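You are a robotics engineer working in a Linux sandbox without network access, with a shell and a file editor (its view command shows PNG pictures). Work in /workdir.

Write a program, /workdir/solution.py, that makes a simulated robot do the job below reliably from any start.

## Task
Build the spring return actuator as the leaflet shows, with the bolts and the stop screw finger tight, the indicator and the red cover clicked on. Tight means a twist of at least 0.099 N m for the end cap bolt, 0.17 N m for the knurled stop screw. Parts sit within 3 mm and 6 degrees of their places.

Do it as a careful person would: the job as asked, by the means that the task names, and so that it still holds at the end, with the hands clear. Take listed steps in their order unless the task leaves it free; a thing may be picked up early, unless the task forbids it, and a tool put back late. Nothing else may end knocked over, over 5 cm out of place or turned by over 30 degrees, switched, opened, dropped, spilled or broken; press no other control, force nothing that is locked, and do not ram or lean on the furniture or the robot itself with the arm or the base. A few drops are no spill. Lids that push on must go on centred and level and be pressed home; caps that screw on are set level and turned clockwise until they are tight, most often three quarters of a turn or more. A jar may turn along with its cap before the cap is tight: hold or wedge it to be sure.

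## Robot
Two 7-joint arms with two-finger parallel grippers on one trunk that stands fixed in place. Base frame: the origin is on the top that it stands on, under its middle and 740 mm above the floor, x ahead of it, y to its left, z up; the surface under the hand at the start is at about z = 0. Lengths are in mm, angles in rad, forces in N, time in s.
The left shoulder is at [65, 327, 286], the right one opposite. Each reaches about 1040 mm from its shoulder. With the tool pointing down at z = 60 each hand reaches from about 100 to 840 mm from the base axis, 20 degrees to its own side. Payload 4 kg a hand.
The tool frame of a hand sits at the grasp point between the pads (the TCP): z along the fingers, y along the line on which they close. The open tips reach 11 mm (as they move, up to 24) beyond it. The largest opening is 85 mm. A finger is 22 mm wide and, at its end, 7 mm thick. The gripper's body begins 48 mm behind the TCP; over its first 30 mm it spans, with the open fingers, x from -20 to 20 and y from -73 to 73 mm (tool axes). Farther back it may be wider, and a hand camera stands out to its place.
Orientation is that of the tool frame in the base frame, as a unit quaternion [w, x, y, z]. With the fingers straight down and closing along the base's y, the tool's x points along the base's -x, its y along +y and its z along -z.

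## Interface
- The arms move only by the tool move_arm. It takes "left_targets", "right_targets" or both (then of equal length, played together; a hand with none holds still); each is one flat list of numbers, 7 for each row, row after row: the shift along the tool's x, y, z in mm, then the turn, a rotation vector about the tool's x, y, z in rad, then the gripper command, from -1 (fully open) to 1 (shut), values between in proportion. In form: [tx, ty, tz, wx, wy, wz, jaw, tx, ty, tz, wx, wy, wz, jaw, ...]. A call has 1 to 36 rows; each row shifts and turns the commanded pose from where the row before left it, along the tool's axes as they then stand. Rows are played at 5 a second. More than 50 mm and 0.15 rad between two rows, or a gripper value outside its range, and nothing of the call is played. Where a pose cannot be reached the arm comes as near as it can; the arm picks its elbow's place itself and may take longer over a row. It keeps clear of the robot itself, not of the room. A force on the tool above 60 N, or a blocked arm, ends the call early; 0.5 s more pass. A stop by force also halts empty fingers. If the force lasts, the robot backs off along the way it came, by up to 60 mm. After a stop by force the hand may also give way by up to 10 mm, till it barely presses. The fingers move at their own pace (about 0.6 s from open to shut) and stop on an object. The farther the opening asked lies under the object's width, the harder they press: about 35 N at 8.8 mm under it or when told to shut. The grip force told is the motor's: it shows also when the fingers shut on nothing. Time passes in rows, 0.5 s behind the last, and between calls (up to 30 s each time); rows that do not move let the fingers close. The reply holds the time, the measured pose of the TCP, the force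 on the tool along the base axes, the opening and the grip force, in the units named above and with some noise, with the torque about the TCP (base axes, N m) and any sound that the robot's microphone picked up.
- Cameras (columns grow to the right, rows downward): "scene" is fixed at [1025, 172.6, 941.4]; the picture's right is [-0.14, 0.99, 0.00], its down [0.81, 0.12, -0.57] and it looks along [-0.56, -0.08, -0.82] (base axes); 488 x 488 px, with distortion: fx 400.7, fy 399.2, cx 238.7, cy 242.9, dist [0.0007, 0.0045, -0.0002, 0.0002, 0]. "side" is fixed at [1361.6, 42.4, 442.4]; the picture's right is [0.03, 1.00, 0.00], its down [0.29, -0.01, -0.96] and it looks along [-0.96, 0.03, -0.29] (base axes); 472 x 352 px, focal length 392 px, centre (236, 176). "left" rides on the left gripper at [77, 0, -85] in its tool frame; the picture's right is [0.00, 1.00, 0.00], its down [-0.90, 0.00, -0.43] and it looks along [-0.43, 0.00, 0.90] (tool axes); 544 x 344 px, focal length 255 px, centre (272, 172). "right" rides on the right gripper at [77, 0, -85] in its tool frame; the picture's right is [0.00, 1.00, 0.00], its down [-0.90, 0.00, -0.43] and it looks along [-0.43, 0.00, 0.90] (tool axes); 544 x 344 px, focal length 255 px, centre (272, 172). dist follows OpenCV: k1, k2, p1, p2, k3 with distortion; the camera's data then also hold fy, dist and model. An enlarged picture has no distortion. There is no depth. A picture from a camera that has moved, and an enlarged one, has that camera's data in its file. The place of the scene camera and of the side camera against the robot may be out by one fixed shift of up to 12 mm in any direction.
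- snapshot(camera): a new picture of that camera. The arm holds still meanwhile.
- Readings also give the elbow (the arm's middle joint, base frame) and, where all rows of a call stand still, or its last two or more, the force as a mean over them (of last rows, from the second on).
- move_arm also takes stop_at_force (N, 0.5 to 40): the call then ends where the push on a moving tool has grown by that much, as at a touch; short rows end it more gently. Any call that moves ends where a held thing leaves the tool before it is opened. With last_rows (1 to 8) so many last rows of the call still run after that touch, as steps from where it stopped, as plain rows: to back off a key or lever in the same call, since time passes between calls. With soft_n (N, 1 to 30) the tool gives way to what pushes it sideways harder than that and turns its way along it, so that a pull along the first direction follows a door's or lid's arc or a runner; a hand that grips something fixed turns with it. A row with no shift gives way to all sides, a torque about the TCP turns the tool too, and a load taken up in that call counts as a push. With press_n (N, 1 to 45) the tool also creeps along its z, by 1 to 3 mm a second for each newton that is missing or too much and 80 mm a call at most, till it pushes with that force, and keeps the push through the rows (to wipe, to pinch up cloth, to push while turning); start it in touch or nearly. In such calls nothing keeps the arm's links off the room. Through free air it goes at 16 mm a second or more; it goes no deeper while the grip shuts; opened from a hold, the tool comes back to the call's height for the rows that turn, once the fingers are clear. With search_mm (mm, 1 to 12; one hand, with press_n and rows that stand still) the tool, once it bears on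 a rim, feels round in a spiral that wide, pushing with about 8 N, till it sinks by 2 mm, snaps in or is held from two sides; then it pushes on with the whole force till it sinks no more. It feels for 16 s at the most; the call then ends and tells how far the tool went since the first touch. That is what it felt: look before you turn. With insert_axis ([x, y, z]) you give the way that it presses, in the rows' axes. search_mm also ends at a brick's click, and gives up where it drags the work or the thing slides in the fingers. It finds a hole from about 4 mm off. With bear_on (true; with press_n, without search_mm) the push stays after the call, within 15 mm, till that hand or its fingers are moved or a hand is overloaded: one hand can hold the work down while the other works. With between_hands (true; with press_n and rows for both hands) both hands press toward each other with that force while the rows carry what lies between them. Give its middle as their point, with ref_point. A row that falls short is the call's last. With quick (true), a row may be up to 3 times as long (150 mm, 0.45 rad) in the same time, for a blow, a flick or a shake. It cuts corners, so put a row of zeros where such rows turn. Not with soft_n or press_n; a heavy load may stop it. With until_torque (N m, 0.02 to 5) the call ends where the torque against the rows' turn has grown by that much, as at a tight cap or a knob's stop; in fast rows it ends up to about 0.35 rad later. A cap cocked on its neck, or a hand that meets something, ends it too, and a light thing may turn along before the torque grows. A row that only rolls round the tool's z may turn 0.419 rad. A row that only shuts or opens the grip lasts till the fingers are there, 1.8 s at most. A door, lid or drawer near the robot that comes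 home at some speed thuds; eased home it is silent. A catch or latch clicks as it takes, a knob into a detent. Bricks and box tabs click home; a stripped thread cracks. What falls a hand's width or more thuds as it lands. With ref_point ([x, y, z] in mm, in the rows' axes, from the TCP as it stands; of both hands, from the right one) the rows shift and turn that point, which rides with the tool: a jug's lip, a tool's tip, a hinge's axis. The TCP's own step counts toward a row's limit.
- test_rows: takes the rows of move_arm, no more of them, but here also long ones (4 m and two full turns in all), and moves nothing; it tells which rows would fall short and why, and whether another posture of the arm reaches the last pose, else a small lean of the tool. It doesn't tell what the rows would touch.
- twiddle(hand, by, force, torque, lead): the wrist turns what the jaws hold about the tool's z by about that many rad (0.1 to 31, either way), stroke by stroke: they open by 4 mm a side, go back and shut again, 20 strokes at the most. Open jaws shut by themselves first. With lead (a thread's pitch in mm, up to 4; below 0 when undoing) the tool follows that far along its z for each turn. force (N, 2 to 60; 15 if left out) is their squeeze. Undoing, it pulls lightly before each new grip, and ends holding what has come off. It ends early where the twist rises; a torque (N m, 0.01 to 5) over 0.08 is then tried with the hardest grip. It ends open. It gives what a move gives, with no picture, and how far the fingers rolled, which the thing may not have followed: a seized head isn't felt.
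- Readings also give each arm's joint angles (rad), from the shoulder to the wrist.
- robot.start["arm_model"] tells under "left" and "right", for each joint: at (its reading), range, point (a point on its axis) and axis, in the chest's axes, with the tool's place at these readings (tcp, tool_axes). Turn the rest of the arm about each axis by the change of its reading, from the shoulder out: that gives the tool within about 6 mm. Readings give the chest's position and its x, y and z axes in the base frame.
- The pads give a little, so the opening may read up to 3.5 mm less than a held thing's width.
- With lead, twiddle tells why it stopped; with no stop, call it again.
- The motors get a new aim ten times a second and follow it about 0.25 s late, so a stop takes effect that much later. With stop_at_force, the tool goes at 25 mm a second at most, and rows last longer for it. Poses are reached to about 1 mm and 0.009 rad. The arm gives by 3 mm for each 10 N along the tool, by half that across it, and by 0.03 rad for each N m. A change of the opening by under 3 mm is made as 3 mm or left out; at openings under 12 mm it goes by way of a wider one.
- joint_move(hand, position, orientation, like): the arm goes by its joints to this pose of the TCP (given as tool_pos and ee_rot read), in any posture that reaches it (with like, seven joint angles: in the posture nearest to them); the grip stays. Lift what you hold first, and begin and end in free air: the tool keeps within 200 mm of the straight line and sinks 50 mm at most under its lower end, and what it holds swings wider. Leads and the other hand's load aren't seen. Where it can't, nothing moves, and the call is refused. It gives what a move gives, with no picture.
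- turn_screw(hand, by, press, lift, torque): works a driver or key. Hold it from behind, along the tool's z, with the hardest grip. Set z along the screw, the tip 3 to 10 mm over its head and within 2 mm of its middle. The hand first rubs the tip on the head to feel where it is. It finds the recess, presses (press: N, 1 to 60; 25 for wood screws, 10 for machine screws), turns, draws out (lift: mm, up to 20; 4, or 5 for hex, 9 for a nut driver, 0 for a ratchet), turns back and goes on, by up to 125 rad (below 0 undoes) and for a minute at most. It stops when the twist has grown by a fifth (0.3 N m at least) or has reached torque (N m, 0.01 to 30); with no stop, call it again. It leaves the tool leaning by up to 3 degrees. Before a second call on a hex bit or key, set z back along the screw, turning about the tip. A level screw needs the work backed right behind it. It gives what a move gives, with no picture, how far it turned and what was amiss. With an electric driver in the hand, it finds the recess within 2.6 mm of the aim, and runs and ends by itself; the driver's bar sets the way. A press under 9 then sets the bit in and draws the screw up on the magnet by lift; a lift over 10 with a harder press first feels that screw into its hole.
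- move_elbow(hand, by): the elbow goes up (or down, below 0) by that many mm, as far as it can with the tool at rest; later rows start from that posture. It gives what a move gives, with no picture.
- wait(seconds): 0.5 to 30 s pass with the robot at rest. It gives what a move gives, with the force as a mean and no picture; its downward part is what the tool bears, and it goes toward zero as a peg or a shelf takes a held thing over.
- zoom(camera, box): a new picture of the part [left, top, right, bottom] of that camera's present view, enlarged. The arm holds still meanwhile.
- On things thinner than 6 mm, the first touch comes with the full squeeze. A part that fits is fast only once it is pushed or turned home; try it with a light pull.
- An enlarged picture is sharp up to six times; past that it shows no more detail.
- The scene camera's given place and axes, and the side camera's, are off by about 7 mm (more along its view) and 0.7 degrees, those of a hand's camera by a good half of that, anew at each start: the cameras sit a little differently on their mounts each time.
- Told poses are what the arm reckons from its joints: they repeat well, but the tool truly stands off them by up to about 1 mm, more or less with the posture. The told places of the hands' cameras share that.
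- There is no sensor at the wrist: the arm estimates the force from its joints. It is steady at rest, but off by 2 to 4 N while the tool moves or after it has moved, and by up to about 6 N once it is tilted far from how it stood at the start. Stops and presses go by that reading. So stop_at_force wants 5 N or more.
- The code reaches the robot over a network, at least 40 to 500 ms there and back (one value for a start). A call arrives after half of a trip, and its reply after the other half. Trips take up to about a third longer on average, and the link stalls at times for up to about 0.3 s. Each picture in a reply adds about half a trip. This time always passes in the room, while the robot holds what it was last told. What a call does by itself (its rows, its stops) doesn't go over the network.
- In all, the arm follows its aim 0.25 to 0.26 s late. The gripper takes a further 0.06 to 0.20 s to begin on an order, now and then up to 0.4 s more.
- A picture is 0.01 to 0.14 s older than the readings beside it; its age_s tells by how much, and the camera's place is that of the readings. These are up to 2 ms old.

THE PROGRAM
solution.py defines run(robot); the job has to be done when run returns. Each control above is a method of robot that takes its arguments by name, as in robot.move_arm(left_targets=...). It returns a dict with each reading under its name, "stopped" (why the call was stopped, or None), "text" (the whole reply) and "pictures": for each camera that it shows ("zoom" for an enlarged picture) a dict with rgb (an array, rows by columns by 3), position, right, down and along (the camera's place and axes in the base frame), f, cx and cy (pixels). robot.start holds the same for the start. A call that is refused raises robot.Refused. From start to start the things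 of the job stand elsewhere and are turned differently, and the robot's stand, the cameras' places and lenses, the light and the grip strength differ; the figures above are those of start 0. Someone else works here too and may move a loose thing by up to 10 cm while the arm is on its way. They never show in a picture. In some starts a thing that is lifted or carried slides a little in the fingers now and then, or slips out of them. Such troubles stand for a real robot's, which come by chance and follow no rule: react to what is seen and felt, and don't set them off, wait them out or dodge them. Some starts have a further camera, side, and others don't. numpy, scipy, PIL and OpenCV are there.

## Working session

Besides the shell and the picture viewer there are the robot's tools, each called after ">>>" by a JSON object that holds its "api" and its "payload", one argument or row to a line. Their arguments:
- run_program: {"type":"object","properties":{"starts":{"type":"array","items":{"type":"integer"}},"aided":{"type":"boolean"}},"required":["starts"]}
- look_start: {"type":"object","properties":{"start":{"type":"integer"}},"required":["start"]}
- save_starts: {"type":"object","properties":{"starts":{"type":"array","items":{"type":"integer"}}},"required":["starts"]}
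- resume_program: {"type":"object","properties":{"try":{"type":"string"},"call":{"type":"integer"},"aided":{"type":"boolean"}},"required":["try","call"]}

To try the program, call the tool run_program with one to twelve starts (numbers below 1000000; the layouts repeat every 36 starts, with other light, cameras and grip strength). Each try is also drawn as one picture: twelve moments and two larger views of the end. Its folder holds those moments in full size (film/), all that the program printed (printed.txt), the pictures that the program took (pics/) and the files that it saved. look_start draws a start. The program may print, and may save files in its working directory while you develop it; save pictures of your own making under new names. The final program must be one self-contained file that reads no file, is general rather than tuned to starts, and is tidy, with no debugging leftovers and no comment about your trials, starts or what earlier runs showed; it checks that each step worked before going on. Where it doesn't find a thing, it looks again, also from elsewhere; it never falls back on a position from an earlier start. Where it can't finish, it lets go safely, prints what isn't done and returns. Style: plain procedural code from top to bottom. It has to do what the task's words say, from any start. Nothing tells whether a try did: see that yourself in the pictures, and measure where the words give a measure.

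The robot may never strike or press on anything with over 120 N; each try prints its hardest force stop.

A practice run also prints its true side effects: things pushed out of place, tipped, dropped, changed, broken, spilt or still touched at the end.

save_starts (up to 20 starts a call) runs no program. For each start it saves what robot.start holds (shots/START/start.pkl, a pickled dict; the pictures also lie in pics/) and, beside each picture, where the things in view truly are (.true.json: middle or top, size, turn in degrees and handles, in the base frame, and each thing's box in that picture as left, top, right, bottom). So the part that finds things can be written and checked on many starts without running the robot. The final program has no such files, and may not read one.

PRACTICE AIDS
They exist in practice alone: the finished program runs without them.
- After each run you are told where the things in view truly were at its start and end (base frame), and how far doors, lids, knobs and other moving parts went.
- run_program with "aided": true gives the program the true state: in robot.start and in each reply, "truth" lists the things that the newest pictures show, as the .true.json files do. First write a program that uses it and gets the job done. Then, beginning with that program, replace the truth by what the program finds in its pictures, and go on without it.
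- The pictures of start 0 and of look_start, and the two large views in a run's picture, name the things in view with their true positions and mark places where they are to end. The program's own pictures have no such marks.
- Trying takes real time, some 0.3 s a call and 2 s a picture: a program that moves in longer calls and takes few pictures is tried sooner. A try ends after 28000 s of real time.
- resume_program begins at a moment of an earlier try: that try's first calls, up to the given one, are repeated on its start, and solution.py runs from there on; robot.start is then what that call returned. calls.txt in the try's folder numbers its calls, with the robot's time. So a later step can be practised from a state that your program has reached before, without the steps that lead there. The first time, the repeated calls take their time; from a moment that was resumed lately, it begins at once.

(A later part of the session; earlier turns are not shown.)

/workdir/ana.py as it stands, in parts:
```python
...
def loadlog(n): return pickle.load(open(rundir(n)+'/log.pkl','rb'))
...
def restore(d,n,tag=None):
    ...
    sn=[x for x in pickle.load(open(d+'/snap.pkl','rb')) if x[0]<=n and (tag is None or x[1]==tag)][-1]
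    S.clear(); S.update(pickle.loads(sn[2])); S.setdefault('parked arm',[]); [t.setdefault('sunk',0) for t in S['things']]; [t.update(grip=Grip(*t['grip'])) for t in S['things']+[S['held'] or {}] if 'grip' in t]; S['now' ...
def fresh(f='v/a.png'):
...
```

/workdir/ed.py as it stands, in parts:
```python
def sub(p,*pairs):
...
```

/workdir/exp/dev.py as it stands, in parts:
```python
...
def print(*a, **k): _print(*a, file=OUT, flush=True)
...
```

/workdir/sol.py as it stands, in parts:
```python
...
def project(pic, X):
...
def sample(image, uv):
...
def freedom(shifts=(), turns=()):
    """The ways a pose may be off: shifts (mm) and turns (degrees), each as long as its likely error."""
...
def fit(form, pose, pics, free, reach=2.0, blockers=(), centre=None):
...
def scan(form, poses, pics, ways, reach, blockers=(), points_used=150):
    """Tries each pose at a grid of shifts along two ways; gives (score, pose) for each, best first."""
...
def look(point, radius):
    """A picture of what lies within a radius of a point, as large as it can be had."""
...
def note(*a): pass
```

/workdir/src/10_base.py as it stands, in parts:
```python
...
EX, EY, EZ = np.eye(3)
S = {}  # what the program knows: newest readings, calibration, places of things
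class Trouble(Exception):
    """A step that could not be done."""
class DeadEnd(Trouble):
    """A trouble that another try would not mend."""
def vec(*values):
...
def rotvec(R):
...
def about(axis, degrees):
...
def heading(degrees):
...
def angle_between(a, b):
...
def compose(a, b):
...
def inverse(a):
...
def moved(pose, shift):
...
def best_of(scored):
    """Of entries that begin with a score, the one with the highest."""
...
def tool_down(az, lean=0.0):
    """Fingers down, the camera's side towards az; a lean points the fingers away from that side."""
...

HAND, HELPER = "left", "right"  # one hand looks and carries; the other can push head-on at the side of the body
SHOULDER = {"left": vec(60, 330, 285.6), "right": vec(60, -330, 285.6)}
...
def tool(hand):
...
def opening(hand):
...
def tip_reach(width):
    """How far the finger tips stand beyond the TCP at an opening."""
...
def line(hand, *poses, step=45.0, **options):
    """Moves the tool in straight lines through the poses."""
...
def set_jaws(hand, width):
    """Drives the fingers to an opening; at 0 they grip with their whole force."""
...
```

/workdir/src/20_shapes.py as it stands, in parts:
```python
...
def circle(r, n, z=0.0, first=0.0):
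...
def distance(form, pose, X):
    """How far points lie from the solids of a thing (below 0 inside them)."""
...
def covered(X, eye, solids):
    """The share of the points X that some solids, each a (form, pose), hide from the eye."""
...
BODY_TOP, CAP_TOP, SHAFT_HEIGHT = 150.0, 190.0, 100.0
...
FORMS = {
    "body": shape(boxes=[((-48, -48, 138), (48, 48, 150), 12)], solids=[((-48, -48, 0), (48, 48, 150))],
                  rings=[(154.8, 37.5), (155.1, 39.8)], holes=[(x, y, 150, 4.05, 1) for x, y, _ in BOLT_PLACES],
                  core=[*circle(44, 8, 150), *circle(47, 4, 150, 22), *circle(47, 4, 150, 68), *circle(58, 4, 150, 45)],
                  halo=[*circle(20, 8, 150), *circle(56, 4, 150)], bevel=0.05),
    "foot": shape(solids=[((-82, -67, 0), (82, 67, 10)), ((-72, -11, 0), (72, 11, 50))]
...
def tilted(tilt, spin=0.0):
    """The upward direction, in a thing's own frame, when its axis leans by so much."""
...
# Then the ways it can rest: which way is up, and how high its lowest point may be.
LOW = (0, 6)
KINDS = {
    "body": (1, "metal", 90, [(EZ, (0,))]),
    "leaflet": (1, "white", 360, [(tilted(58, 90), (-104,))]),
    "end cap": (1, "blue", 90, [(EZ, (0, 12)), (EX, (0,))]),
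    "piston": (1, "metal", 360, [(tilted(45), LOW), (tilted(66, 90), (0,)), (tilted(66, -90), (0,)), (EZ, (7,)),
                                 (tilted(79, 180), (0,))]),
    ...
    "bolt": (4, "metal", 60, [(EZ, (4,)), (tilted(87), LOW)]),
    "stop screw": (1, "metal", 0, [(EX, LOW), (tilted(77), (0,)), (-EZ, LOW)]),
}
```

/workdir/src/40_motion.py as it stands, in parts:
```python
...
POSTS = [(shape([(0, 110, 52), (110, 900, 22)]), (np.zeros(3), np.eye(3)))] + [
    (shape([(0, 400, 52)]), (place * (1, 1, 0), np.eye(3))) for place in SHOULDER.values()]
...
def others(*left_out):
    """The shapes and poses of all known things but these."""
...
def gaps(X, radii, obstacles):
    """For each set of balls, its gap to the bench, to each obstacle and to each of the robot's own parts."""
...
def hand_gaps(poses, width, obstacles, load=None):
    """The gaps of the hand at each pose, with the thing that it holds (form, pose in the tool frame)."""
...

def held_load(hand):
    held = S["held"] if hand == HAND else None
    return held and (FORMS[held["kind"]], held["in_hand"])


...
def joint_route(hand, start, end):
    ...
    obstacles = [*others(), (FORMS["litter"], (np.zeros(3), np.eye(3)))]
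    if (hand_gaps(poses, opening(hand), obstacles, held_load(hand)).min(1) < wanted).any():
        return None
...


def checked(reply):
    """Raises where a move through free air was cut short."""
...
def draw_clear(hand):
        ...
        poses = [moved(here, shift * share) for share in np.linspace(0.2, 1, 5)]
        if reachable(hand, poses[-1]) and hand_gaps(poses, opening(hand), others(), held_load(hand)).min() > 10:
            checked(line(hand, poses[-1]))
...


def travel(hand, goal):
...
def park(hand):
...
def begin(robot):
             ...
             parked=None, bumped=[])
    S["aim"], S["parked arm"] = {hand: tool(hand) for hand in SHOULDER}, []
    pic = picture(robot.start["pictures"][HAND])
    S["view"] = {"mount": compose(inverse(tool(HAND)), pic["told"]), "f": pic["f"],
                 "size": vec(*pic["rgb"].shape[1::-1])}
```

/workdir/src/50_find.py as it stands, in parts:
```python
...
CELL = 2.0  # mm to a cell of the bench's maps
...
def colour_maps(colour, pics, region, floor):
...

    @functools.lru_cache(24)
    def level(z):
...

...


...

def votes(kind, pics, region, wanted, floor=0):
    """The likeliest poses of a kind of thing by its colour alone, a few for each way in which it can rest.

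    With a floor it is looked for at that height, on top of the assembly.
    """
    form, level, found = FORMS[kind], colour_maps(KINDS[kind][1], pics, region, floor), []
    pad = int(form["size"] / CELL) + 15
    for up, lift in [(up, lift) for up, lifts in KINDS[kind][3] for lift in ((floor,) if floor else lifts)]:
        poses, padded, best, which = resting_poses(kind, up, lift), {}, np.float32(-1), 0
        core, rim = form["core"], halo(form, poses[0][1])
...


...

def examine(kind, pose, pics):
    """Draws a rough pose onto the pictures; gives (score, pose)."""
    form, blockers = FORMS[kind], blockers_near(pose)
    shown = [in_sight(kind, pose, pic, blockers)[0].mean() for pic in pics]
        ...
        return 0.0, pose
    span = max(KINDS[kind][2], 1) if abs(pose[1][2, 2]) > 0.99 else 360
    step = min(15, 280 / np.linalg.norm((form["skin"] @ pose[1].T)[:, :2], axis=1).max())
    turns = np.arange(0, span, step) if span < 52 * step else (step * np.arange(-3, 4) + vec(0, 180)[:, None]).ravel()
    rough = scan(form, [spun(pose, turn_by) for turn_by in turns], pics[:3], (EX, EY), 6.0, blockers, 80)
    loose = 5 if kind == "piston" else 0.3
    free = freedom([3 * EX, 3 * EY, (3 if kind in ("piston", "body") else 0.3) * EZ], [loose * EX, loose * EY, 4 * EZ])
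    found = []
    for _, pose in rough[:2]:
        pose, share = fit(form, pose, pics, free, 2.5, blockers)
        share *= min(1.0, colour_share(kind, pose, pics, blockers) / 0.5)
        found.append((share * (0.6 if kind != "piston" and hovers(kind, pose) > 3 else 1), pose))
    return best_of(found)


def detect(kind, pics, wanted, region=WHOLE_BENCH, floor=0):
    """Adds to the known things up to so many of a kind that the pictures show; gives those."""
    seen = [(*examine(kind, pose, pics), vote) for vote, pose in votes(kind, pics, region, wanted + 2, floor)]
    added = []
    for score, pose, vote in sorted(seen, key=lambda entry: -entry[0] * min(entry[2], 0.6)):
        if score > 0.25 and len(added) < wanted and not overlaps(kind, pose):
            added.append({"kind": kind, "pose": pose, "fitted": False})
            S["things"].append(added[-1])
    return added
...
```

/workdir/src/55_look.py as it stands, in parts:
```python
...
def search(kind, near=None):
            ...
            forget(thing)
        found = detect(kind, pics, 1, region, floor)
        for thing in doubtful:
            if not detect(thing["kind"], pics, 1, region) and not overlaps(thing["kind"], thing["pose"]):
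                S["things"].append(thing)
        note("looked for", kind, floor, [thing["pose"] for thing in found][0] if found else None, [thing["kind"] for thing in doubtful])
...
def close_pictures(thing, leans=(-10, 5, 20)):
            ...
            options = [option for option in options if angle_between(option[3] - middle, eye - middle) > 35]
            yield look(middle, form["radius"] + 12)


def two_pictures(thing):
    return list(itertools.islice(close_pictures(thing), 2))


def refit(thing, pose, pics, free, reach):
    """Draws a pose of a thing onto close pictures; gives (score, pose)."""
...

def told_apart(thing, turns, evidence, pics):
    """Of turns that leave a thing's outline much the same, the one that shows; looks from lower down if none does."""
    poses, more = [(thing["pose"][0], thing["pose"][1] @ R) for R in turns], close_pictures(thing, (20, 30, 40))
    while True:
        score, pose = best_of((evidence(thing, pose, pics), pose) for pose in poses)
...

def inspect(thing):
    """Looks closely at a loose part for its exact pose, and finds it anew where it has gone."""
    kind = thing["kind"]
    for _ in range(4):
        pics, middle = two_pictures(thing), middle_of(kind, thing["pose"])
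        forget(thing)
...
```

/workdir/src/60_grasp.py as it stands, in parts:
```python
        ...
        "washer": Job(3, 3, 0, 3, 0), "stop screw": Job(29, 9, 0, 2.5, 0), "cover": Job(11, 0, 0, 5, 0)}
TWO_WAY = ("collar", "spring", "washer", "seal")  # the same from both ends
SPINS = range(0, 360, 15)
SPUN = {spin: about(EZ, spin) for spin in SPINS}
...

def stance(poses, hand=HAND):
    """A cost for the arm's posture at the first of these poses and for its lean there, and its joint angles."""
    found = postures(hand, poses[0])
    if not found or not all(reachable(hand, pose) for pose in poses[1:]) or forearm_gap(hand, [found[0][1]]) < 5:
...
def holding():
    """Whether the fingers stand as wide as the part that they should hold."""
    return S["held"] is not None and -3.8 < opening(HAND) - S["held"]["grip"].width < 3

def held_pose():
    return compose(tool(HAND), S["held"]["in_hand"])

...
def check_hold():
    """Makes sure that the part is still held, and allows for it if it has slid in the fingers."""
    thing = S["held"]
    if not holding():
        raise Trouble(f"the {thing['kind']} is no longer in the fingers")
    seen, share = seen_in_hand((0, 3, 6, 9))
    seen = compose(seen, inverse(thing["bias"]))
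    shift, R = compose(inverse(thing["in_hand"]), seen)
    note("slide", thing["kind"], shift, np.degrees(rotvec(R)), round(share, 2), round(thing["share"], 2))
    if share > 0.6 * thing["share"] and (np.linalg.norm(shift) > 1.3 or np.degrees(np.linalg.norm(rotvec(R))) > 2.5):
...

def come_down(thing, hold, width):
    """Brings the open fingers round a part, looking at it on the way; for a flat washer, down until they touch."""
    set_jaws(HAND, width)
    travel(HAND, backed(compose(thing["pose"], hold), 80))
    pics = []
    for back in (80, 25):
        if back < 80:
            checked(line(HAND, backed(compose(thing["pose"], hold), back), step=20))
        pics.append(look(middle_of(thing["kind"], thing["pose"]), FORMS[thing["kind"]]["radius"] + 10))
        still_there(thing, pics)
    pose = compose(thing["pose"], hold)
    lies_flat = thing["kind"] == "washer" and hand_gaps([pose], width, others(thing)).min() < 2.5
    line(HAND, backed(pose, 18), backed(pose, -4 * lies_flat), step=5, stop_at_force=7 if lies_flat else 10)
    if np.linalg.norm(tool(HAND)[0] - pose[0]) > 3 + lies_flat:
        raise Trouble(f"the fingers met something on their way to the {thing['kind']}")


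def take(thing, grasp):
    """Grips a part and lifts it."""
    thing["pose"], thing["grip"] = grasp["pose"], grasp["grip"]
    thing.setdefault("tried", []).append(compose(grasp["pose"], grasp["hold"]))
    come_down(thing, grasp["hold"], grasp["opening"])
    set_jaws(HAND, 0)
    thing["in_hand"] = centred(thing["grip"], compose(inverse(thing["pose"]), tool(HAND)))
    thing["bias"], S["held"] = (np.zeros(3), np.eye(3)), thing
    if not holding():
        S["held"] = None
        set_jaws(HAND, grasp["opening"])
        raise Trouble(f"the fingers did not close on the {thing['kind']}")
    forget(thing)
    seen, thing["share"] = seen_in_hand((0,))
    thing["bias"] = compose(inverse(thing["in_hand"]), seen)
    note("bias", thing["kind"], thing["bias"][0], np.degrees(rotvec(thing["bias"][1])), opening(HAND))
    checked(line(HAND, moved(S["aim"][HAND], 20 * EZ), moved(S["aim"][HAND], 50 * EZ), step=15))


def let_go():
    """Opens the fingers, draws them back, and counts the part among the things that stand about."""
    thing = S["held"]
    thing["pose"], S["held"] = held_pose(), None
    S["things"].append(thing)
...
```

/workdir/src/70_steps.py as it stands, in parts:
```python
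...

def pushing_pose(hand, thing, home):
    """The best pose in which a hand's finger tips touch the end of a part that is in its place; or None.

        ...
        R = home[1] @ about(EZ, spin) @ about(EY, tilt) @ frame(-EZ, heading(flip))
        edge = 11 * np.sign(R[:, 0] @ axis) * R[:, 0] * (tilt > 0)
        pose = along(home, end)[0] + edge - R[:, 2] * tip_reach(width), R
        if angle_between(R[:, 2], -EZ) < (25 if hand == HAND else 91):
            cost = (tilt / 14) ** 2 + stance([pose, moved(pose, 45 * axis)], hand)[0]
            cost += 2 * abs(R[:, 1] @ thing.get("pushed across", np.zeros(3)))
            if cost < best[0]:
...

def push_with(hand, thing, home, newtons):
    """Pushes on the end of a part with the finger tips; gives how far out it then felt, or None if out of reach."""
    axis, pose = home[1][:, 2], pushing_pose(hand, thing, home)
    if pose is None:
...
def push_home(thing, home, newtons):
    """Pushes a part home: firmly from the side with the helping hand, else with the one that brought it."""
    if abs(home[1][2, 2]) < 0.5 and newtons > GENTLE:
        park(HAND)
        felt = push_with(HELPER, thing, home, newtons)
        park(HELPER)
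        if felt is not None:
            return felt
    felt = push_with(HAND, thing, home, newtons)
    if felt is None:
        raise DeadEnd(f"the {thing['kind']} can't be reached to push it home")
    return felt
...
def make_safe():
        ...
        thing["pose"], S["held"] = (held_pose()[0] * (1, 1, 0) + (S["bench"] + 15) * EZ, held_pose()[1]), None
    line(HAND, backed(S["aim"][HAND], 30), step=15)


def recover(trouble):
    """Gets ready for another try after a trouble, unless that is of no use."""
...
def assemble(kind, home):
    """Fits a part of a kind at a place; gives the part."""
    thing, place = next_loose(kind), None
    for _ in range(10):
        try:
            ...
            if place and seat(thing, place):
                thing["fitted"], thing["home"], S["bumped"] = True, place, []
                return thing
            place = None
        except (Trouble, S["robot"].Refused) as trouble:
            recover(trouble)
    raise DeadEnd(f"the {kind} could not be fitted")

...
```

View /workdir/v/a.png

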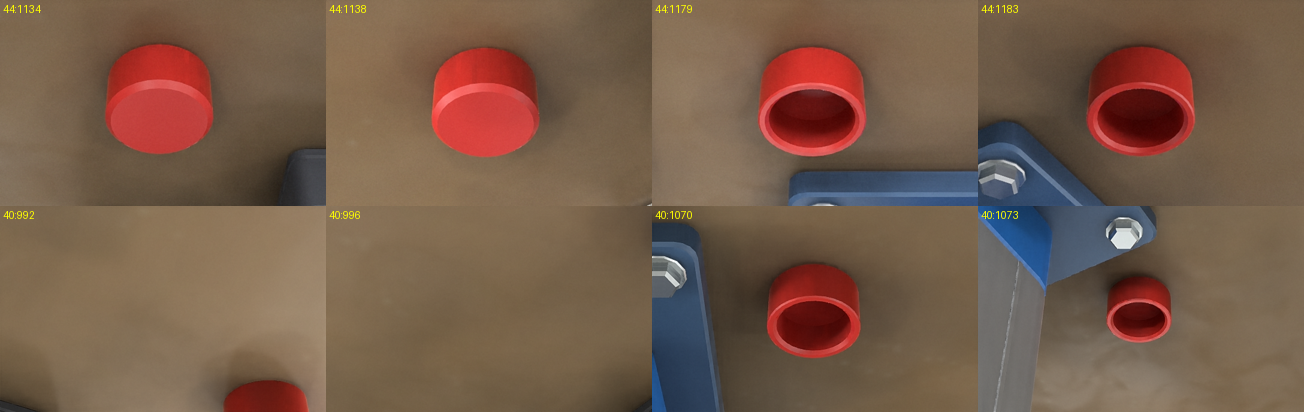

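```bash
cd /workdir; export OMP_NUM_THREADS=1; python3 - <<'E'
from ed import sub
# ---- motion
sub('src/40_motion.py',
('''def held_load(hand):
    held = S["held"] if hand == HAND else None
    return held and (FORMS[held["kind"]], held["in_hand"])
''','''def working_hand():
    """The hand of the arm that isn't parked."""
    return HELPER if S["parked"] == HAND else HAND


def held_load():
    return S["held"] and (FORMS[S["held"]["kind"]], S["held"]["in_hand"])
'''),
('obstacles, held_load(hand)).min(1)','obstacles, held_load()).min(1)'),
('others(), held_load(hand)).min()','others(), held_load()).min()'))
sub('src/10_base.py',
('''  # one hand looks and carries; the other can push head-on at the side of the body''','''  # one hand looks and fits; the other pushes and grips where that one can't'''))
# ---- find
sub('src/50_find.py',
('@functools.lru_cache(24)','@functools.lru_cache(48)'),
('''def votes(kind, pics, region, wanted, floor=0):
    """The likeliest poses of a kind of thing by its colour alone, a few for each way in which it can rest.

    With a floor it is looked for at that height, on top of the assembly.
    """
    form, level, found = FORMS[kind], colour_maps(KINDS[kind][1], pics, region, floor), []
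    pad = int(form["size"] / CELL) + 15
    for up, lift in [(up, lift) for up, lifts in KINDS[kind][3] for lift in ((floor,) if floor else lifts)]:
''','''def any_way_up(kind, step):
    """Upward directions, in a part's own frame, that cover every way in which it may lean."""
    spins = {"piston": (0, 90, 180, 270), "end cap": (0, 45)}.get(kind, (0,))
    return [tilted(tilt, spin) for tilt in range(0, 91 if kind in TWO_WAY else 181, step)
            for spin in (spins if tilt % 180 else (0,))]


def votes(kind, pics, region, wanted, floor, ways):
    """The likeliest poses of a kind of thing by its colour alone, a few for each way (up, lift) in which it may lie."""
    form, level, found = FORMS[kind], colour_maps(KINDS[kind][1], pics, region, floor), []
    pad = int(form["size"] / CELL) + 15
    for up, lift in ways:
'''),
('''def examine(kind, pose, pics):
    """Draws a rough pose onto the pictures; gives (score, pose)."""
''','''def core_of(kind, pose):
    return pose[0] + pose[1] @ FORMS[kind]["core"].mean(0)


def turned_about(kind, pose):
    """A rough pose turned about the upright, and the pose, for as far as its turn is in doubt."""
    span = max(KINDS[kind][2], 1) if abs(pose[1][2, 2]) > 0.99 else 360
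    step = min(15, 280 / np.linalg.norm((FORMS[kind]["skin"] @ pose[1].T)[:, :2], axis=1).max())
    turns = np.arange(0, span, step) if span < 52 * step else (step * np.arange(-3, 4) + vec(0, 180)[:, None]).ravel()
    return [spun(pose, turn_by) for turn_by in turns]


def tumbled(kind, pose):
    """A rough pose turned every way about its coloured bulk, as far as the bench allows."""
    form = FORMS[kind]
    poses = [(core_of(kind, pose) - R @ form["core"].mean(0), R)
             for up in any_way_up(kind, 15) for _, R in resting_poses(kind, up, 0)]
    return [(place, R) for place, R in poses if place[2] + (form["corners"] @ R[2]).min() > S["bench"] - 8] or [pose]


def examine(kind, pose, pics, any_way=False):
    """Draws a rough pose onto the pictures, if need be turned any way up; gives (score, pose)."""
'''),
('''    span = max(KINDS[kind][2], 1) if abs(pose[1][2, 2]) > 0.99 else 360
    step = min(15, 280 / np.linalg.norm((form["skin"] @ pose[1].T)[:, :2], axis=1).max())
    turns = np.arange(0, span, step) if span < 52 * step else (step * np.arange(-3, 4) + vec(0, 180)[:, None]).ravel()
    rough = scan(form, [spun(pose, turn_by) for turn_by in turns], pics[:3], (EX, EY), 6.0, blockers, 80)
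    loose = 5 if kind == "piston" else 0.3
    free = freedom([3 * EX, 3 * EY, (3 if kind in ("piston", "body") else 0.3) * EZ], [loose * EX, loose * EY, 4 * EZ])
    found = []
    for _, pose in rough[:2]:
        pose, share = fit(form, pose, pics, free, 2.5, blockers)
        share *= min(1.0, colour_share(kind, pose, pics, blockers) / 0.5)
        found.append((share * (0.6 if kind != "piston" and hovers(kind, pose) > 3 else 1), pose))
    return best_of(found)
''','''    poses = (tumbled if any_way else turned_about)(kind, pose)
    rough = scan(form, poses, pics[:3], (EX, EY), 8.0 if any_way else 6.0, blockers, 80)
    loose = 5 if any_way or kind == "piston" else 0.3
    free = freedom([3 * EX, 3 * EY, (3 if loose > 1 or kind == "body" else 0.3) * EZ], [loose * EX, loose * EY, 4 * EZ])
    found = []
    for _, pose in rough[:8 if any_way else 2]:
        pose, share = fit(form, pose, pics, free, 4.0 if any_way else 2.5, blockers)
        share *= min(1.0, colour_share(kind, pose, pics, blockers) / 0.5)
        found.append((share * (0.6 if kind != "piston" and hovers(kind, pose) > 3 else 1) - 0.04 * any_way, pose))
    return best_of(found)


def sightings(kind, pics, region, wanted, floor, astray):
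    """Where the pictures may show a kind of thing, as (score, pose, vote); a part that is astray may lie any way up.

    With a floor it is looked for at that height, on top of the assembly.
    """
    ways = [(up, lift) for up, lifts in KINDS[kind][3] for lift in ((floor,) if floor else lifts)]
    seen = [(*examine(kind, pose, pics), vote) for vote, pose in votes(kind, pics, region, wanted, floor, ways)]
    if astray:
        ways, tried = [(up, floor + lift) for up in any_way_up(kind, 30) for lift in (0, 7, 14, 21, 30, 42)], []
        for vote, pose in sorted(votes(kind, pics, region, wanted, floor, ways), key=lambda entry: -entry[0]):
            if len(tried) < 3 and all(np.linalg.norm(core_of(kind, pose) - other) > 10 * wanted for other in tried):
                tried.append(core_of(kind, pose))
                seen.append((*examine(kind, pose, pics, any_way=True), vote))
    return seen
'''),
('''def detect(kind, pics, wanted, region=WHOLE_BENCH, floor=0):
    """Adds to the known things up to so many of a kind that the pictures show; gives those."""
    seen = [(*examine(kind, pose, pics), vote) for vote, pose in votes(kind, pics, region, wanted + 2, floor)]
    added = []
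    for score, pose, vote in sorted(seen, key=lambda entry: -entry[0] * min(entry[2], 0.6)):
        if score > 0.25 and len(added) < wanted and not overlaps(kind, pose):
            added.append({"kind": kind, "pose": pose, "fitted": False})
''','''def detect(kind, pics, wanted, region=WHOLE_BENCH, floor=0, astray=False):
    """Adds to the known things up to so many of a kind that the pictures show; gives those.

    Places at which a close look has shown no such thing count for less.
    """
    def trust(pose):
        return 0.6 ** sum(np.linalg.norm(middle_of(kind, pose) - place) < 25 for place in S["looked in vain"][kind])

    seen = [(score * trust(pose), pose, vote)
            for score, pose, vote in sightings(kind, pics, region, wanted + 2, floor, astray)]
    added = []
    for score, pose, vote in sorted(seen, key=lambda entry: -entry[0] * min(entry[2], 0.6)):
        if score > 0.25 and len(added) < wanted and not overlaps(kind, pose):
            added.append({"kind": kind, "pose": pose, "fitted": False, "astray": astray})
'''),
('''    """A rough pose turned about the upright, and the pose, for as far as its turn is in doubt."""''','''    """A rough pose turned about the upright, as far as its turn is in doubt."""'''))
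sub('src/40_motion.py',
('''    S["aim"], S["parked arm"] = {hand: tool(hand) for hand in SHOULDER}, []
''','''    S["aim"], S["parked arm"] = {hand: tool(hand) for hand in SHOULDER}, []
    S["looked in vain"] = collections.defaultdict(list)
'''))
sub('src/60_grasp.py',('''TWO_WAY = ("collar", "spring", "washer", "seal")  # the same from both ends
''',''))
sub('src/20_shapes.py',('''LOW = (0, 6)
''','''LOW = (0, 6)
'''),('''    "stop screw": (1, "metal", 0, [(EX, LOW), (tilted(77), (0,)), (-EZ, LOW)]),
}
''','''    "stop screw": (1, "metal", 0, [(EX, LOW), (tilted(77), (0,)), (-EZ, LOW)]),
}
TWO_WAY = ("collar", "spring", "washer", "seal")  # the same from both ends
'''))
# ---- look
s=open('src/55_look.py').read()
a=s.index('def inspect(thing):')
s=s[:a]+'''def make_out(thing):
    """Takes close pictures of a part that isn't counted among the things; gives the score, its pose, and them."""
    kind, middle = thing["kind"], middle_of(thing["kind"], thing["pose"])
    S["things"].append(thing)
    try:
        pics = list(itertools.islice(close_pictures(thing), 2 + thing["astray"]))
    finally:
        forget(thing)
    floor, region = top_height() * (middle[2] > BODY_TOP - 30), (middle[:2] - 50, middle[:2] + 50)
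    rough = [examine(kind, thing["pose"], pics)]
    rough += [(score, pose) for score, pose, _ in sightings(kind, pics, region, 1, floor, thing["astray"])]
    least = max(0.05, 0.5 * max(score for score, _ in rough))
    score, pose = best_of([any_tilt(thing, pose, pics) for score, pose in rough if score > least] or rough)
    return score * bool(floor or not overlaps(kind, pose)), pose, pics


def pin_down(thing, pics):
    """Sets the exact pose of a part that close pictures show, with the turn that its outline leaves open."""
    kind = thing["kind"]
    if kind in TELLING:
        thing["pose"] = told_apart(thing, *TELLING[kind], pics)
    spin = [4 * thing["pose"][1][:, 2]] if KINDS[kind][2] else []
    free_score, free_pose = refit(thing, thing["pose"], pics, freedom(2 * np.eye(3), 3 * np.eye(3)), 2.0)
    score, pose = refit(thing, settled(kind, free_pose), pics, freedom(2 * np.eye(3), [3 * EZ, *spin]), 1.2)
    thing["score"], thing["pose"] = (score, pose) if score > free_score - 0.08 else (free_score, free_pose)
    sunk = -hovers(kind, thing["pose"], thing)
    thing["sunk"] = np.clip(sunk, 0, 1.6) * (sunk < 2.5)
    note("inspected", kind, thing["pose"], round(score, 2), round(free_score, 2))


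def inspect(thing):
    """Looks closely at a loose part for its exact pose, and finds it anew where it has gone."""
    kind, lost = thing["kind"], all(other is not thing for other in S["things"])
    for _ in range(6):
        if lost:
            found = search(kind, middle_of(kind, thing["pose"]))
            thing["pose"], thing["astray"] = found["pose"], True
            forget(found)
        forget(thing)
        aimed_at = middle_of(kind, thing["pose"])
        score, pose, pics = make_out(thing)
        lost = score <= 0.4
        if lost and not thing["astray"]:
            lost, thing["astray"] = False, True
        elif lost:
            note("not there", kind, pose, score)
            S["looked in vain"][kind].append(aimed_at)
        else:
            thing["pose"] = pose
            if np.linalg.norm(middle_of(kind, pose) - aimed_at) < 20:
                S["things"].append(thing)
                return pin_down(thing, pics)
    raise Trouble(f"the {kind} could not be made out")
'''
open('src/55_look.py','w').write(s)
sub('src/55_look.py',
('''found = detect(kind, pics, 1, region, floor)''','''found = detect(kind, pics, 1, region, floor, astray=True)'''),
('''            if not detect(thing["kind"], pics, 1, region) and not overlaps(thing["kind"], thing["pose"]):
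''','''            if not detect(thing["kind"], pics, 1, region, astray=True) and not overlaps(thing["kind"], thing["pose"]):
'''),
('''def two_pictures(thing):
    return list(itertools.islice(close_pictures(thing), 2))


''',''),
('''            yield look(middle, form["radius"] + 12)''','''            yield look(middle, form["radius"] + (24 if thing["astray"] else 12))'''),
('''def told_apart(thing, turns, evidence, pics):''','''def hollow_evidence(thing, pose, pics):
    """How plainly the pictures show the cover's dark hollow, and its even top, where they would be at this pose."""
    likes = []
    for pic, (z, facing) in itertools.product(pics, ((0, -1), (15, 1))):
        hollow, rim = (circle(r, 12, z) @ pose[1].T + pose[0] for r in (6, 12))
        if (angle_between(pic["at"] - pose[0], facing * pose[1][:, 2]) < 68
                and covered(hollow, pic["at"], [*pic["fingers"], *blockers_near(pose, thing)]) < 0.2):
            inner, outer = (np.median(sample(pic["rgb"], project(pic, X))[:, 0]) + 1 for X in (hollow, rim))
            likes.append(facing * (0.5 - np.clip(5 * (0.95 - inner / outer), 0, 1)))
    return np.sum(likes) / (len(likes) + 0.5)


# The turns that leave a part's outline much the same, and what tells them apart.
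TELLING = {"piston": ([about(EZ, spin) for spin in range(0, 360, 60)], rack_evidence),
           "indicator": ([about(EY, flip) @ about(EZ, spin) for flip in (0, 180) for spin in range(0, 180, 10)],
                         bar_evidence),
           "cover": ([np.eye(3), about(EY, 180)], hollow_evidence)}


def told_apart(thing, turns, evidence, pics):'''),
('''    """Of turns that leave a thing's outline much the same, the one that shows; looks from lower down if none does."""
    poses, more = [(thing["pose"][0], thing["pose"][1] @ R) for R in turns], close_pictures(thing, (20, 30, 40))
''','''    """Of some turns of a part about its middle, the pose that shows; looks from lower down if none does."""
    middle, more = FORMS[thing["kind"]]["middle"], close_pictures(thing, (20, 30, 40))
    poses = [compose(thing["pose"], (middle - R @ middle, R)) for R in turns]
'''))
# ---- grasp
sub('src/60_grasp.py',
('''def stance(poses, hand=HAND):
    """A cost for the arm's posture at the first of these poses and for its lean there, and its joint angles."""
    found''','''def stance(poses):
    """A cost for the arm's posture at the first of these poses and for its lean there, and its joint angles."""
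    hand = working_hand()
    found'''),
('''-3.8 < opening(HAND) - S["held"]''','''-3.8 < opening(working_hand()) - S["held"]'''),
('''    return compose(tool(HAND), S["held"]["in_hand"])''','''    return compose(tool(working_hand()), S["held"]["in_hand"])'''))
s=open('src/60_grasp.py').read()
a=s.index('def come_down(')
s=s[:a]+'''def come_down(thing, hold, width):
    """Brings the open fingers round a part, looking at it on the way; for a flat washer, down until they touch."""
    hand, pics = working_hand(), []
    set_jaws(hand, width)
    travel(hand, backed(compose(thing["pose"], hold), 80))
    for back in (80, 25) if hand == HAND else ():
        if back < 80:
            checked(line(hand, backed(compose(thing["pose"], hold), back), step=20))
        pics.append(look(middle_of(thing["kind"], thing["pose"]), FORMS[thing["kind"]]["radius"] + 10))
        still_there(thing, pics)
    pose = compose(thing["pose"], hold)
    lies_flat = thing["kind"] == "washer" and hand_gaps([pose], width, others(thing)).min() < 2.5
    line(hand, backed(pose, 18), backed(pose, -4 * lies_flat), step=5, stop_at_force=7 if lies_flat else 10)
    if np.linalg.norm(tool(hand)[0] - pose[0]) > 3 + lies_flat:
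        raise Trouble(f"the fingers met something on their way to the {thing['kind']}")


def take(thing, grasp):
    """Grips a part and lifts it."""
    hand = working_hand()
    thing.update(pose=grasp["pose"], grip=grasp["grip"], astray=True, misses=thing.get("misses", 0) + 1)
    thing.setdefault("tried", []).append(compose(grasp["pose"], grasp["hold"]))
    come_down(thing, grasp["hold"], grasp["opening"])
    set_jaws(hand, 0)
    thing["in_hand"] = centred(thing["grip"], compose(inverse(thing["pose"]), tool(hand)))
    thing["bias"], S["held"] = (np.zeros(3), np.eye(3)), thing
    if not holding():
        S["held"] = None
        set_jaws(hand, grasp["opening"])
        raise Trouble(f"the fingers did not close on the {thing['kind']}")
    forget(thing)
    thing["misses"] = 0
    if hand == HAND:
        seen, thing["share"] = seen_in_hand((0,))
        thing["bias"] = compose(inverse(thing["in_hand"]), seen)
    note("bias", thing["kind"], thing["bias"][0], np.degrees(rotvec(thing["bias"][1])), opening(hand))
    checked(line(hand, moved(S["aim"][hand], 20 * EZ), moved(S["aim"][hand], 50 * EZ), step=15))


def let_go():
    """Opens the fingers, draws them back, and counts the part among the things that stand about."""
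    hand, thing = working_hand(), S["held"]
    thing.update(pose=held_pose(), astray=False)
    S["things"].append(thing)
    S["held"] = None
    set_jaws(hand, thing["grip"].width + 6)
    line(hand, backed(S["aim"][hand], 20), backed(S["aim"][hand], 45), step=15)


def put_down(pose):
    """Lowers the held part on to the bench, or a holder, at a pose and lets go of it."""
    hand, there = working_hand(), compose(pose, inverse(S["held"]["in_hand"]))
    travel(hand, moved(there, 45 * EZ))
    checked(line(hand, moved(there, 15 * EZ)))
    line(hand, moved(there, -3 * EZ), step=3, stop_at_force=6)
    let_go()


def room_round(spots, obstacles):
    """How much room there is round places on the bench; tall things count as nearer than they are."""
    X = spots * (1, 1, 0) + (S["bench"] + 3) * EZ
    return np.min([distance(form, pose, X) - 30 * (form["corners"][:, 2].max() > 100)
                   for form, pose in obstacles + POSTS], axis=0)


def free_spots():
    """Places on the bench among the holders where there is most room for a part."""
    anchors = [thing["pose"][0] for thing in S["things"]
               if thing["kind"] == "foot" or KINDS[thing["kind"]][1] == "dark"]
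    spots = np.array([a + (b - a) * share for a, b in itertools.combinations(anchors, 2)
                      for share in np.arange(0.2, 0.85, 0.1)]).reshape(-1, 3) * (1, 1, 0)
    room, chosen = room_round(spots, others()), []
    for spot in spots[np.argsort(-room)][:np.sum(room > 0.6 * room.max(initial=0))]:
        if all(np.linalg.norm(spot - other) > 60 for other in chosen):
            chosen.append(spot)
    return chosen[:3]


def plan_set_up(thing, goals, out=None):
    """A grip for putting a part down elsewhere, turned towards the goals as far as can be; or None.

    Given the side from which the goals are neared, it tries for a place from which the part can go on to them.
    The seal goes back on its rails, where the fingers can reach under it.
    """
    kind, was, approaches, deliveries, first = thing["kind"], thing["pose"], {}, {}, None
    ups = [up for up, lifts in KINDS[kind][3] if 0 in lifts] + list(circle(1, 12)) * (kind == "indicator")
    spots = free_spots()
    if kind == "seal":
        spots = [plate["pose"][0] * (1, 1, 0) + 15 * EZ for plate in known("seal plate")]
    for up in sorted(ups, key=lambda up: min(angle_between(up, R[2]) for _, R in goals)):
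        place, R = resting_poses(kind, up, 0)[0]
        rests = [(spot + place, about(EZ, yaw) @ R) for spot in spots for yaw in range(0, 360, 30)]
        for _ in range(5 if kind in TWO_WAY or angle_between(up, was[1][2]) < 100 or not KINDS[kind][2] else 0):
            grasp = plan_grasp(thing, rests, EZ, approaches, {}, anywhere=True) if rests else None
            if grasp is None:
                break
            thing["pose"], first = grasp["goal"], first or grasp
            onward = grasp if out is None else plan_grasp(thing, goals, out, {}, deliveries)
            thing["pose"] = was
            if onward and onward["cost"] < 11:
                return grasp
            rests = [rest for rest in rests if np.linalg.norm(rotvec(rest[1].T @ grasp["goal"][1])) > 0.6]
        if first:
            return first
    return None


def put_elsewhere(thing, goals, out=None):
    """Puts a part down in a handier place, if the working hand can grip it; tells whether it could."""
    grasp = plan_set_up(thing, goals, out)
    if grasp:
        note("set up", thing["kind"], working_hand(), grasp["way"], grasp["goal"], grasp["cost"])
        take(thing, grasp)
        put_down(grasp["goal"])
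    return grasp is not None


def tips_on(point, R, axis, width):
    """The tool pose with these axes at which the finger tips first touch a point of a face that looks along an axis."""
    edge = 11 * np.sign(R[:, 0] @ axis) * R[:, 0] * (abs(R[:, 0] @ axis) > 0.05)
    return point + edge - R[:, 2] * tip_reach(width), R


def ways_to_slide(thing):
    """The best few shifts over the bench that bring a part into the open, as (cost, shift); none that would roll it."""
    kind, (place, R), obstacles, found = thing["kind"], thing["pose"], others(thing), []
    X, middle = FORMS[kind]["skin"] @ R.T + place + EZ, middle_of(kind, thing["pose"])
    least, spots = min(gaps(X, np.zeros(len(X)), obstacles)[1:].min(), 0) - 0.3, free_spots()
    for az, length in itertools.product(range(0, 360, 15), (40, 70)):
        shift = heading(az) * length
        way = X + shift * np.linspace(0.1, 1, 10)[:, None, None]
        rolls = abs(R[2, 2]) < 0.4 and kind not in ("bolt", "piston") and abs(heading(az) @ R[:, 2]) < 0.9
        if not rolls and gaps(way, np.zeros(len(X)), obstacles)[:, 1:].min() > least:
            remote = min((np.linalg.norm(spot - middle - shift) for spot in spots), default=0)
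            found.append((remote / 100 - min(room_round(middle + shift, obstacles), 50) / 8, shift))
    return sorted(found, key=lambda entry: entry[0])[:4]


def drag(thing):
    """Draws a part into the open under the shut finger tips, if they can reach it; tells whether they could."""
    hand, form, (place, R) = working_hand(), FORMS[thing["kind"]], thing["pose"]
    X, best = form["skin"] @ R.T + place, (np.inf, None, None)
    cores = form["core"][::3] @ R.T + place if form["tube"] else [core_of(thing["kind"], thing["pose"])]
    for (cost, shift), core in itertools.product(ways_to_slide(thing), cores):
        top = vec(*core[:2], X[np.linalg.norm((X - core)[:, :2], axis=1) < 16, 2].max())
        for az, lean in itertools.product(range(0, 360, 15), (0, 15, -15, 30, -30, 45, -45)):
            pose = tips_on(top, tool_down(az, lean), EZ, 0)
            poses = [moved(pose, shift * share) for share in (0, 0.3, 0.6, 1)] + [backed(pose, 45)]
            total = cost + stance(poses)[0]
            if total < best[0]:
                total += crowding(poses, 0, others(thing))
                best = min(best, (total, pose, shift), key=lambda entry: entry[0])
    _, pose, shift = best
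    if pose is None:
        return False
    note("drag", thing["kind"], hand, pose, shift)
    set_jaws(hand, 0)
    travel(hand, backed(pose, 45))
    line(hand, moved(pose, 12 * EZ), moved(pose, -8 * EZ), step=3, stop_at_force=6)
    start = S["aim"][hand]
    line(hand, moved(start, -2.5 * EZ), moved(start, shift - 2.5 * EZ), step=4, stop_at_force=30)
    thing.update(pose=moved(thing["pose"], (tool(hand)[0] - start[0]) * (1, 1, 0)), astray=True, misses=0)
    line(hand, moved(S["aim"][hand], 10 * EZ), step=3)
    line(hand, backed(S["aim"][hand], 40), step=15)
    return True


def by_helper(action, *arguments):
    """Has the other hand do something while the one that looks is out of its way; gives what came of it."""
    park(HAND)
    outcome = action(*arguments)
    park(HELPER)
    return outcome


def clear_round(thing):
    """Puts away a loose part that lies close to another; tells whether there was one that could be gripped."""
    def gap(other):
        return distance(FORMS[other["kind"]], other["pose"], middle_of(thing["kind"], thing["pose"]))

    for other in sorted(loose_parts(), key=gap):
        if other is not thing and "cleared away" not in other and gap(other) < 70:
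            other["cleared away"] = True
            inspect(other)
            if put_elsewhere(other, [other["pose"]]):
                return True
    return False


def set_up(thing, goals, out):
    """Makes a part that can't be gripped for its goals easier to get at."""
    if not (put_elsewhere(thing, goals, out) or clear_round(thing) or by_helper(put_elsewhere, thing, goals)
            or drag(thing) or by_helper(drag, thing)):
        raise DeadEnd(f"the {thing['kind']} can't be gripped where it lies")
'''
open('src/60_grasp.py','w').write(s)
# ---- steps
sub('src/70_steps.py',
('def pushing_pose(hand, thing, home):\n    """The best pose in which a hand\'s finger tips','def pushing_pose(thing, home):\n    """The best pose in which the finger tips'),
('''        edge = 11 * np.sign(R[:, 0] @ axis) * R[:, 0] * (tilt > 0)
        pose = along(home, end)[0] + edge - R[:, 2] * tip_reach(width), R
        if angle_between(R[:, 2], -EZ) < (25 if hand == HAND else 91):
            cost = (tilt / 14) ** 2 + stance([pose, moved(pose, 45 * axis)], hand)[0]
''','''        pose = tips_on(along(home, end)[0], R, axis, width)
        if angle_between(R[:, 2], -EZ) < (25 if working_hand() == HAND else 91):
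            cost = (tilt / 14) ** 2 + stance([pose, moved(pose, 45 * axis)])[0]
'''),
('def push_with(hand, thing, home, newtons):','def push(thing, home, newtons):'),
('''    axis, pose = home[1][:, 2], pushing_pose(hand, thing, home)''','''    hand, axis, pose = working_hand(), home[1][:, 2], pushing_pose(thing, home)'''),
('''    if abs(home[1][2, 2]) < 0.5 and newtons > GENTLE:
        park(HAND)
        felt = push_with(HELPER, thing, home, newtons)
        park(HELPER)
        if felt is not None:
            return felt
    felt = push_with(HAND, thing, home, newtons)
    if felt is None:
''','''    felt = by_helper(push, thing, home, newtons) if abs(home[1][2, 2]) < 0.5 and newtons > GENTLE else None
    if felt is None:
        felt = push(thing, home, newtons)
    if felt is None:
'''),
('''    thing = S["held"]
    if S["parked"] == HAND:
        line(HELPER, backed(S["aim"][HELPER], 30), step=15)
        park(HELPER)
    if holding():
        set_jaws(HAND, 0)
''','''    hand, thing = working_hand(), S["held"]
    if holding():
        set_jaws(hand, 0)
'''),
('''    line(HAND, backed(S["aim"][HAND], 30), step=15)


def recover''','''    line(hand, backed(S["aim"][hand], 30), step=15)
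    park(HELPER)


def recover'''),
('''    inspect(thing)
    grasp = plan_grasp(thing, goals, home[1][:, 2], {}, {})
''','''    inspect(thing)
    if thing.get("misses", 0) > 2 and drag(thing):
        return None
    grasp = plan_grasp(thing, goals, home[1][:, 2], {}, {})
'''),
('''    thing, place = next_loose(kind), None
    for _ in range(10):''','''    thing, place = next_loose(kind), None
    for _ in range(16):'''),
('''                thing["fitted"], thing["home"], S["bumped"] = True, place, []
                return thing
            place = None
''','''                thing["fitted"], thing["home"], S["bumped"] = True, place, []
                S["looked in vain"].clear()
                return thing
            if place:
                place, thing["astray"] = None, True
'''))
s=open('ana.py').read()
s=s.replace("[t.setdefault('sunk',0) for t in S['things']];","[(t.setdefault('sunk',0),t.setdefault('astray',False)) for t in S['things']]; S.setdefault('looked in vain',collections.defaultdict(list));")
open('ana.py','w').write(s)
E
./mk.sh /dev/null; grep -n "two_pictures\|push_with\|held_load(" src/*.py exp/drop2.py; python3 - <<'E'
from ana import *
for e in loadlog('/workdir/runs/025_start36'):
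    if e['n']==807: print(e['truth'] if not isinstance(e['truth'],dict) else e['truth'].keys()); 
E
```

```text
src/40_motion.py:83:def held_load():
src/40_motion.py:98:    if (hand_gaps(poses, opening(hand), obstacles, held_load()).min(1) < wanted).any():
src/40_motion.py:152:        if reachable(hand, poses[-1]) and hand_gaps(poses, opening(hand), others(), held_load()).min() > 10:
exp/drop2.py:25:                        if reachable(HAND,ps[-1]) and hand_gaps(ps,opening(HAND)+10,others(),held_load(HAND)).min()>8: break
[{'name': 'actuator pinion', 'centre': [375.0, 191.0, 99.0], 'size': [26.0, 26.0, 122.0], 'yaw': 45.0, 'tilt': 90, 'foot_top_z': [87.0, 112.0]}, {'name': 'pinion bush', 'centre': [397.0, 168.0, 100.0], 'size': [33.0, 33.0, 22.0], 'yaw': 45.0, 'tilt': 90, 'foot_top_z': [78.0, 121.0]}, {'name': 'thrust collar', 'centre': [408.0, 158.0, 99.0], 'size': [29.0, 29.0, 8.0], 'yaw': 45.0, 'tilt': 90, 'foot_top_z': [79.0, 119.0]}, {'name': 'actuator piston', 'centre': [365.0, 201.0, 125.0], 'size': [74.0, 74.0, 83.0], 'yaw': 45.0, 'tilt': 0, 'foot_top_z': [83.0, 166.0]}, {'name': 'return spring', 'centre': [358.0, 225.0, 163.0], 'size': [16.0, 16.0, 38.0], 'yaw': -83.0, 'tilt': 0, 'foot_top_z': [144.0, 182.0]}, {'name': 'return spring', 'centre': [382.0, 219.0, 163.0], 'size': [16.0, 16.0, 38.0], 'yaw': 119.0, 'tilt': 0, 'foot_top_z': [144.0, 182.0]}, {'name': 'return spring', 'centre': [341.0, 208.0, 163.0], 'size': [16.0, 16.0, 38.0], 'yaw': -48.0, 'tilt': 0, 'foot_top_z': [144.0, 182.0]}, {'name': 'return spring', 'centre': [346.0, 184.0, 163.0], 'size': [16.0, 16.0, 38.0], 'yaw': -170.0, 'tilt': 0, 'foot_top_z': [144.0, 182.0]}, {'name': 'return spring', 'centre': [388.0, 195.0, 163.0], 'size': [16.0, 16.0, 38.0], 'yaw': 128.0, 'tilt': 0, 'foot_top_z': [144.0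, 182.0]}, {'name': 'return spring', 'centre': [371.0, 177.0, 163.0], 'size': [16.0, 16.0, 38.0], 'yaw': -76.0, 'tilt': 0, 'foot_top_z': [144.0, 182.0]}, {'name': 'end cap seal', 'centre': [365.0, 202.0, 153.0], 'size': [88.0, 88.0, 4.0], 'yaw': 105.0, 'tilt': 2, 'foot_top_z': [150.0, 157.0]}, {'name': 'actuator end cap', 'centre': [364.0, 201.0, 181.0], 'size': [96.0, 96.0, 51.0], 'yaw': -45.0, 'tilt': 2, 'foot_top_z': [153.0, 209.0]}, {'name': 'sealing washer', 'centre': [447.0, 232.0, 12.0], 'size': [20.0, 20.0, 3.0], 'yaw': -109.0, 'tilt': 180, 'foot_top_z': [10.0, 13.0]}, {'name': 'indicator cap', 'centre': [417.0, 149.0, 99.0], 'size': [37.0, 37.0, 16.0], 'yaw': 45.0, 'tilt': 90, 'foot_top_z': [81.0, 118.0]}, {'name': 'end cap bolt', 'centre': [415.0, 202.0, 177.0], 'size': [13.0, 15.0, 60.0], 'yaw': 75.0, 'tilt': 0, 'foot_top_z': [147.0, 207.0]}, {'name': 'end cap bolt', 'centre': [313.0, 202.0, 177.0], 'size': [13.0, 15.0, 60.0], 'yaw': 75.0, 'tilt': 0, 'foot_top_z': [147.0, 207.0]}]
```

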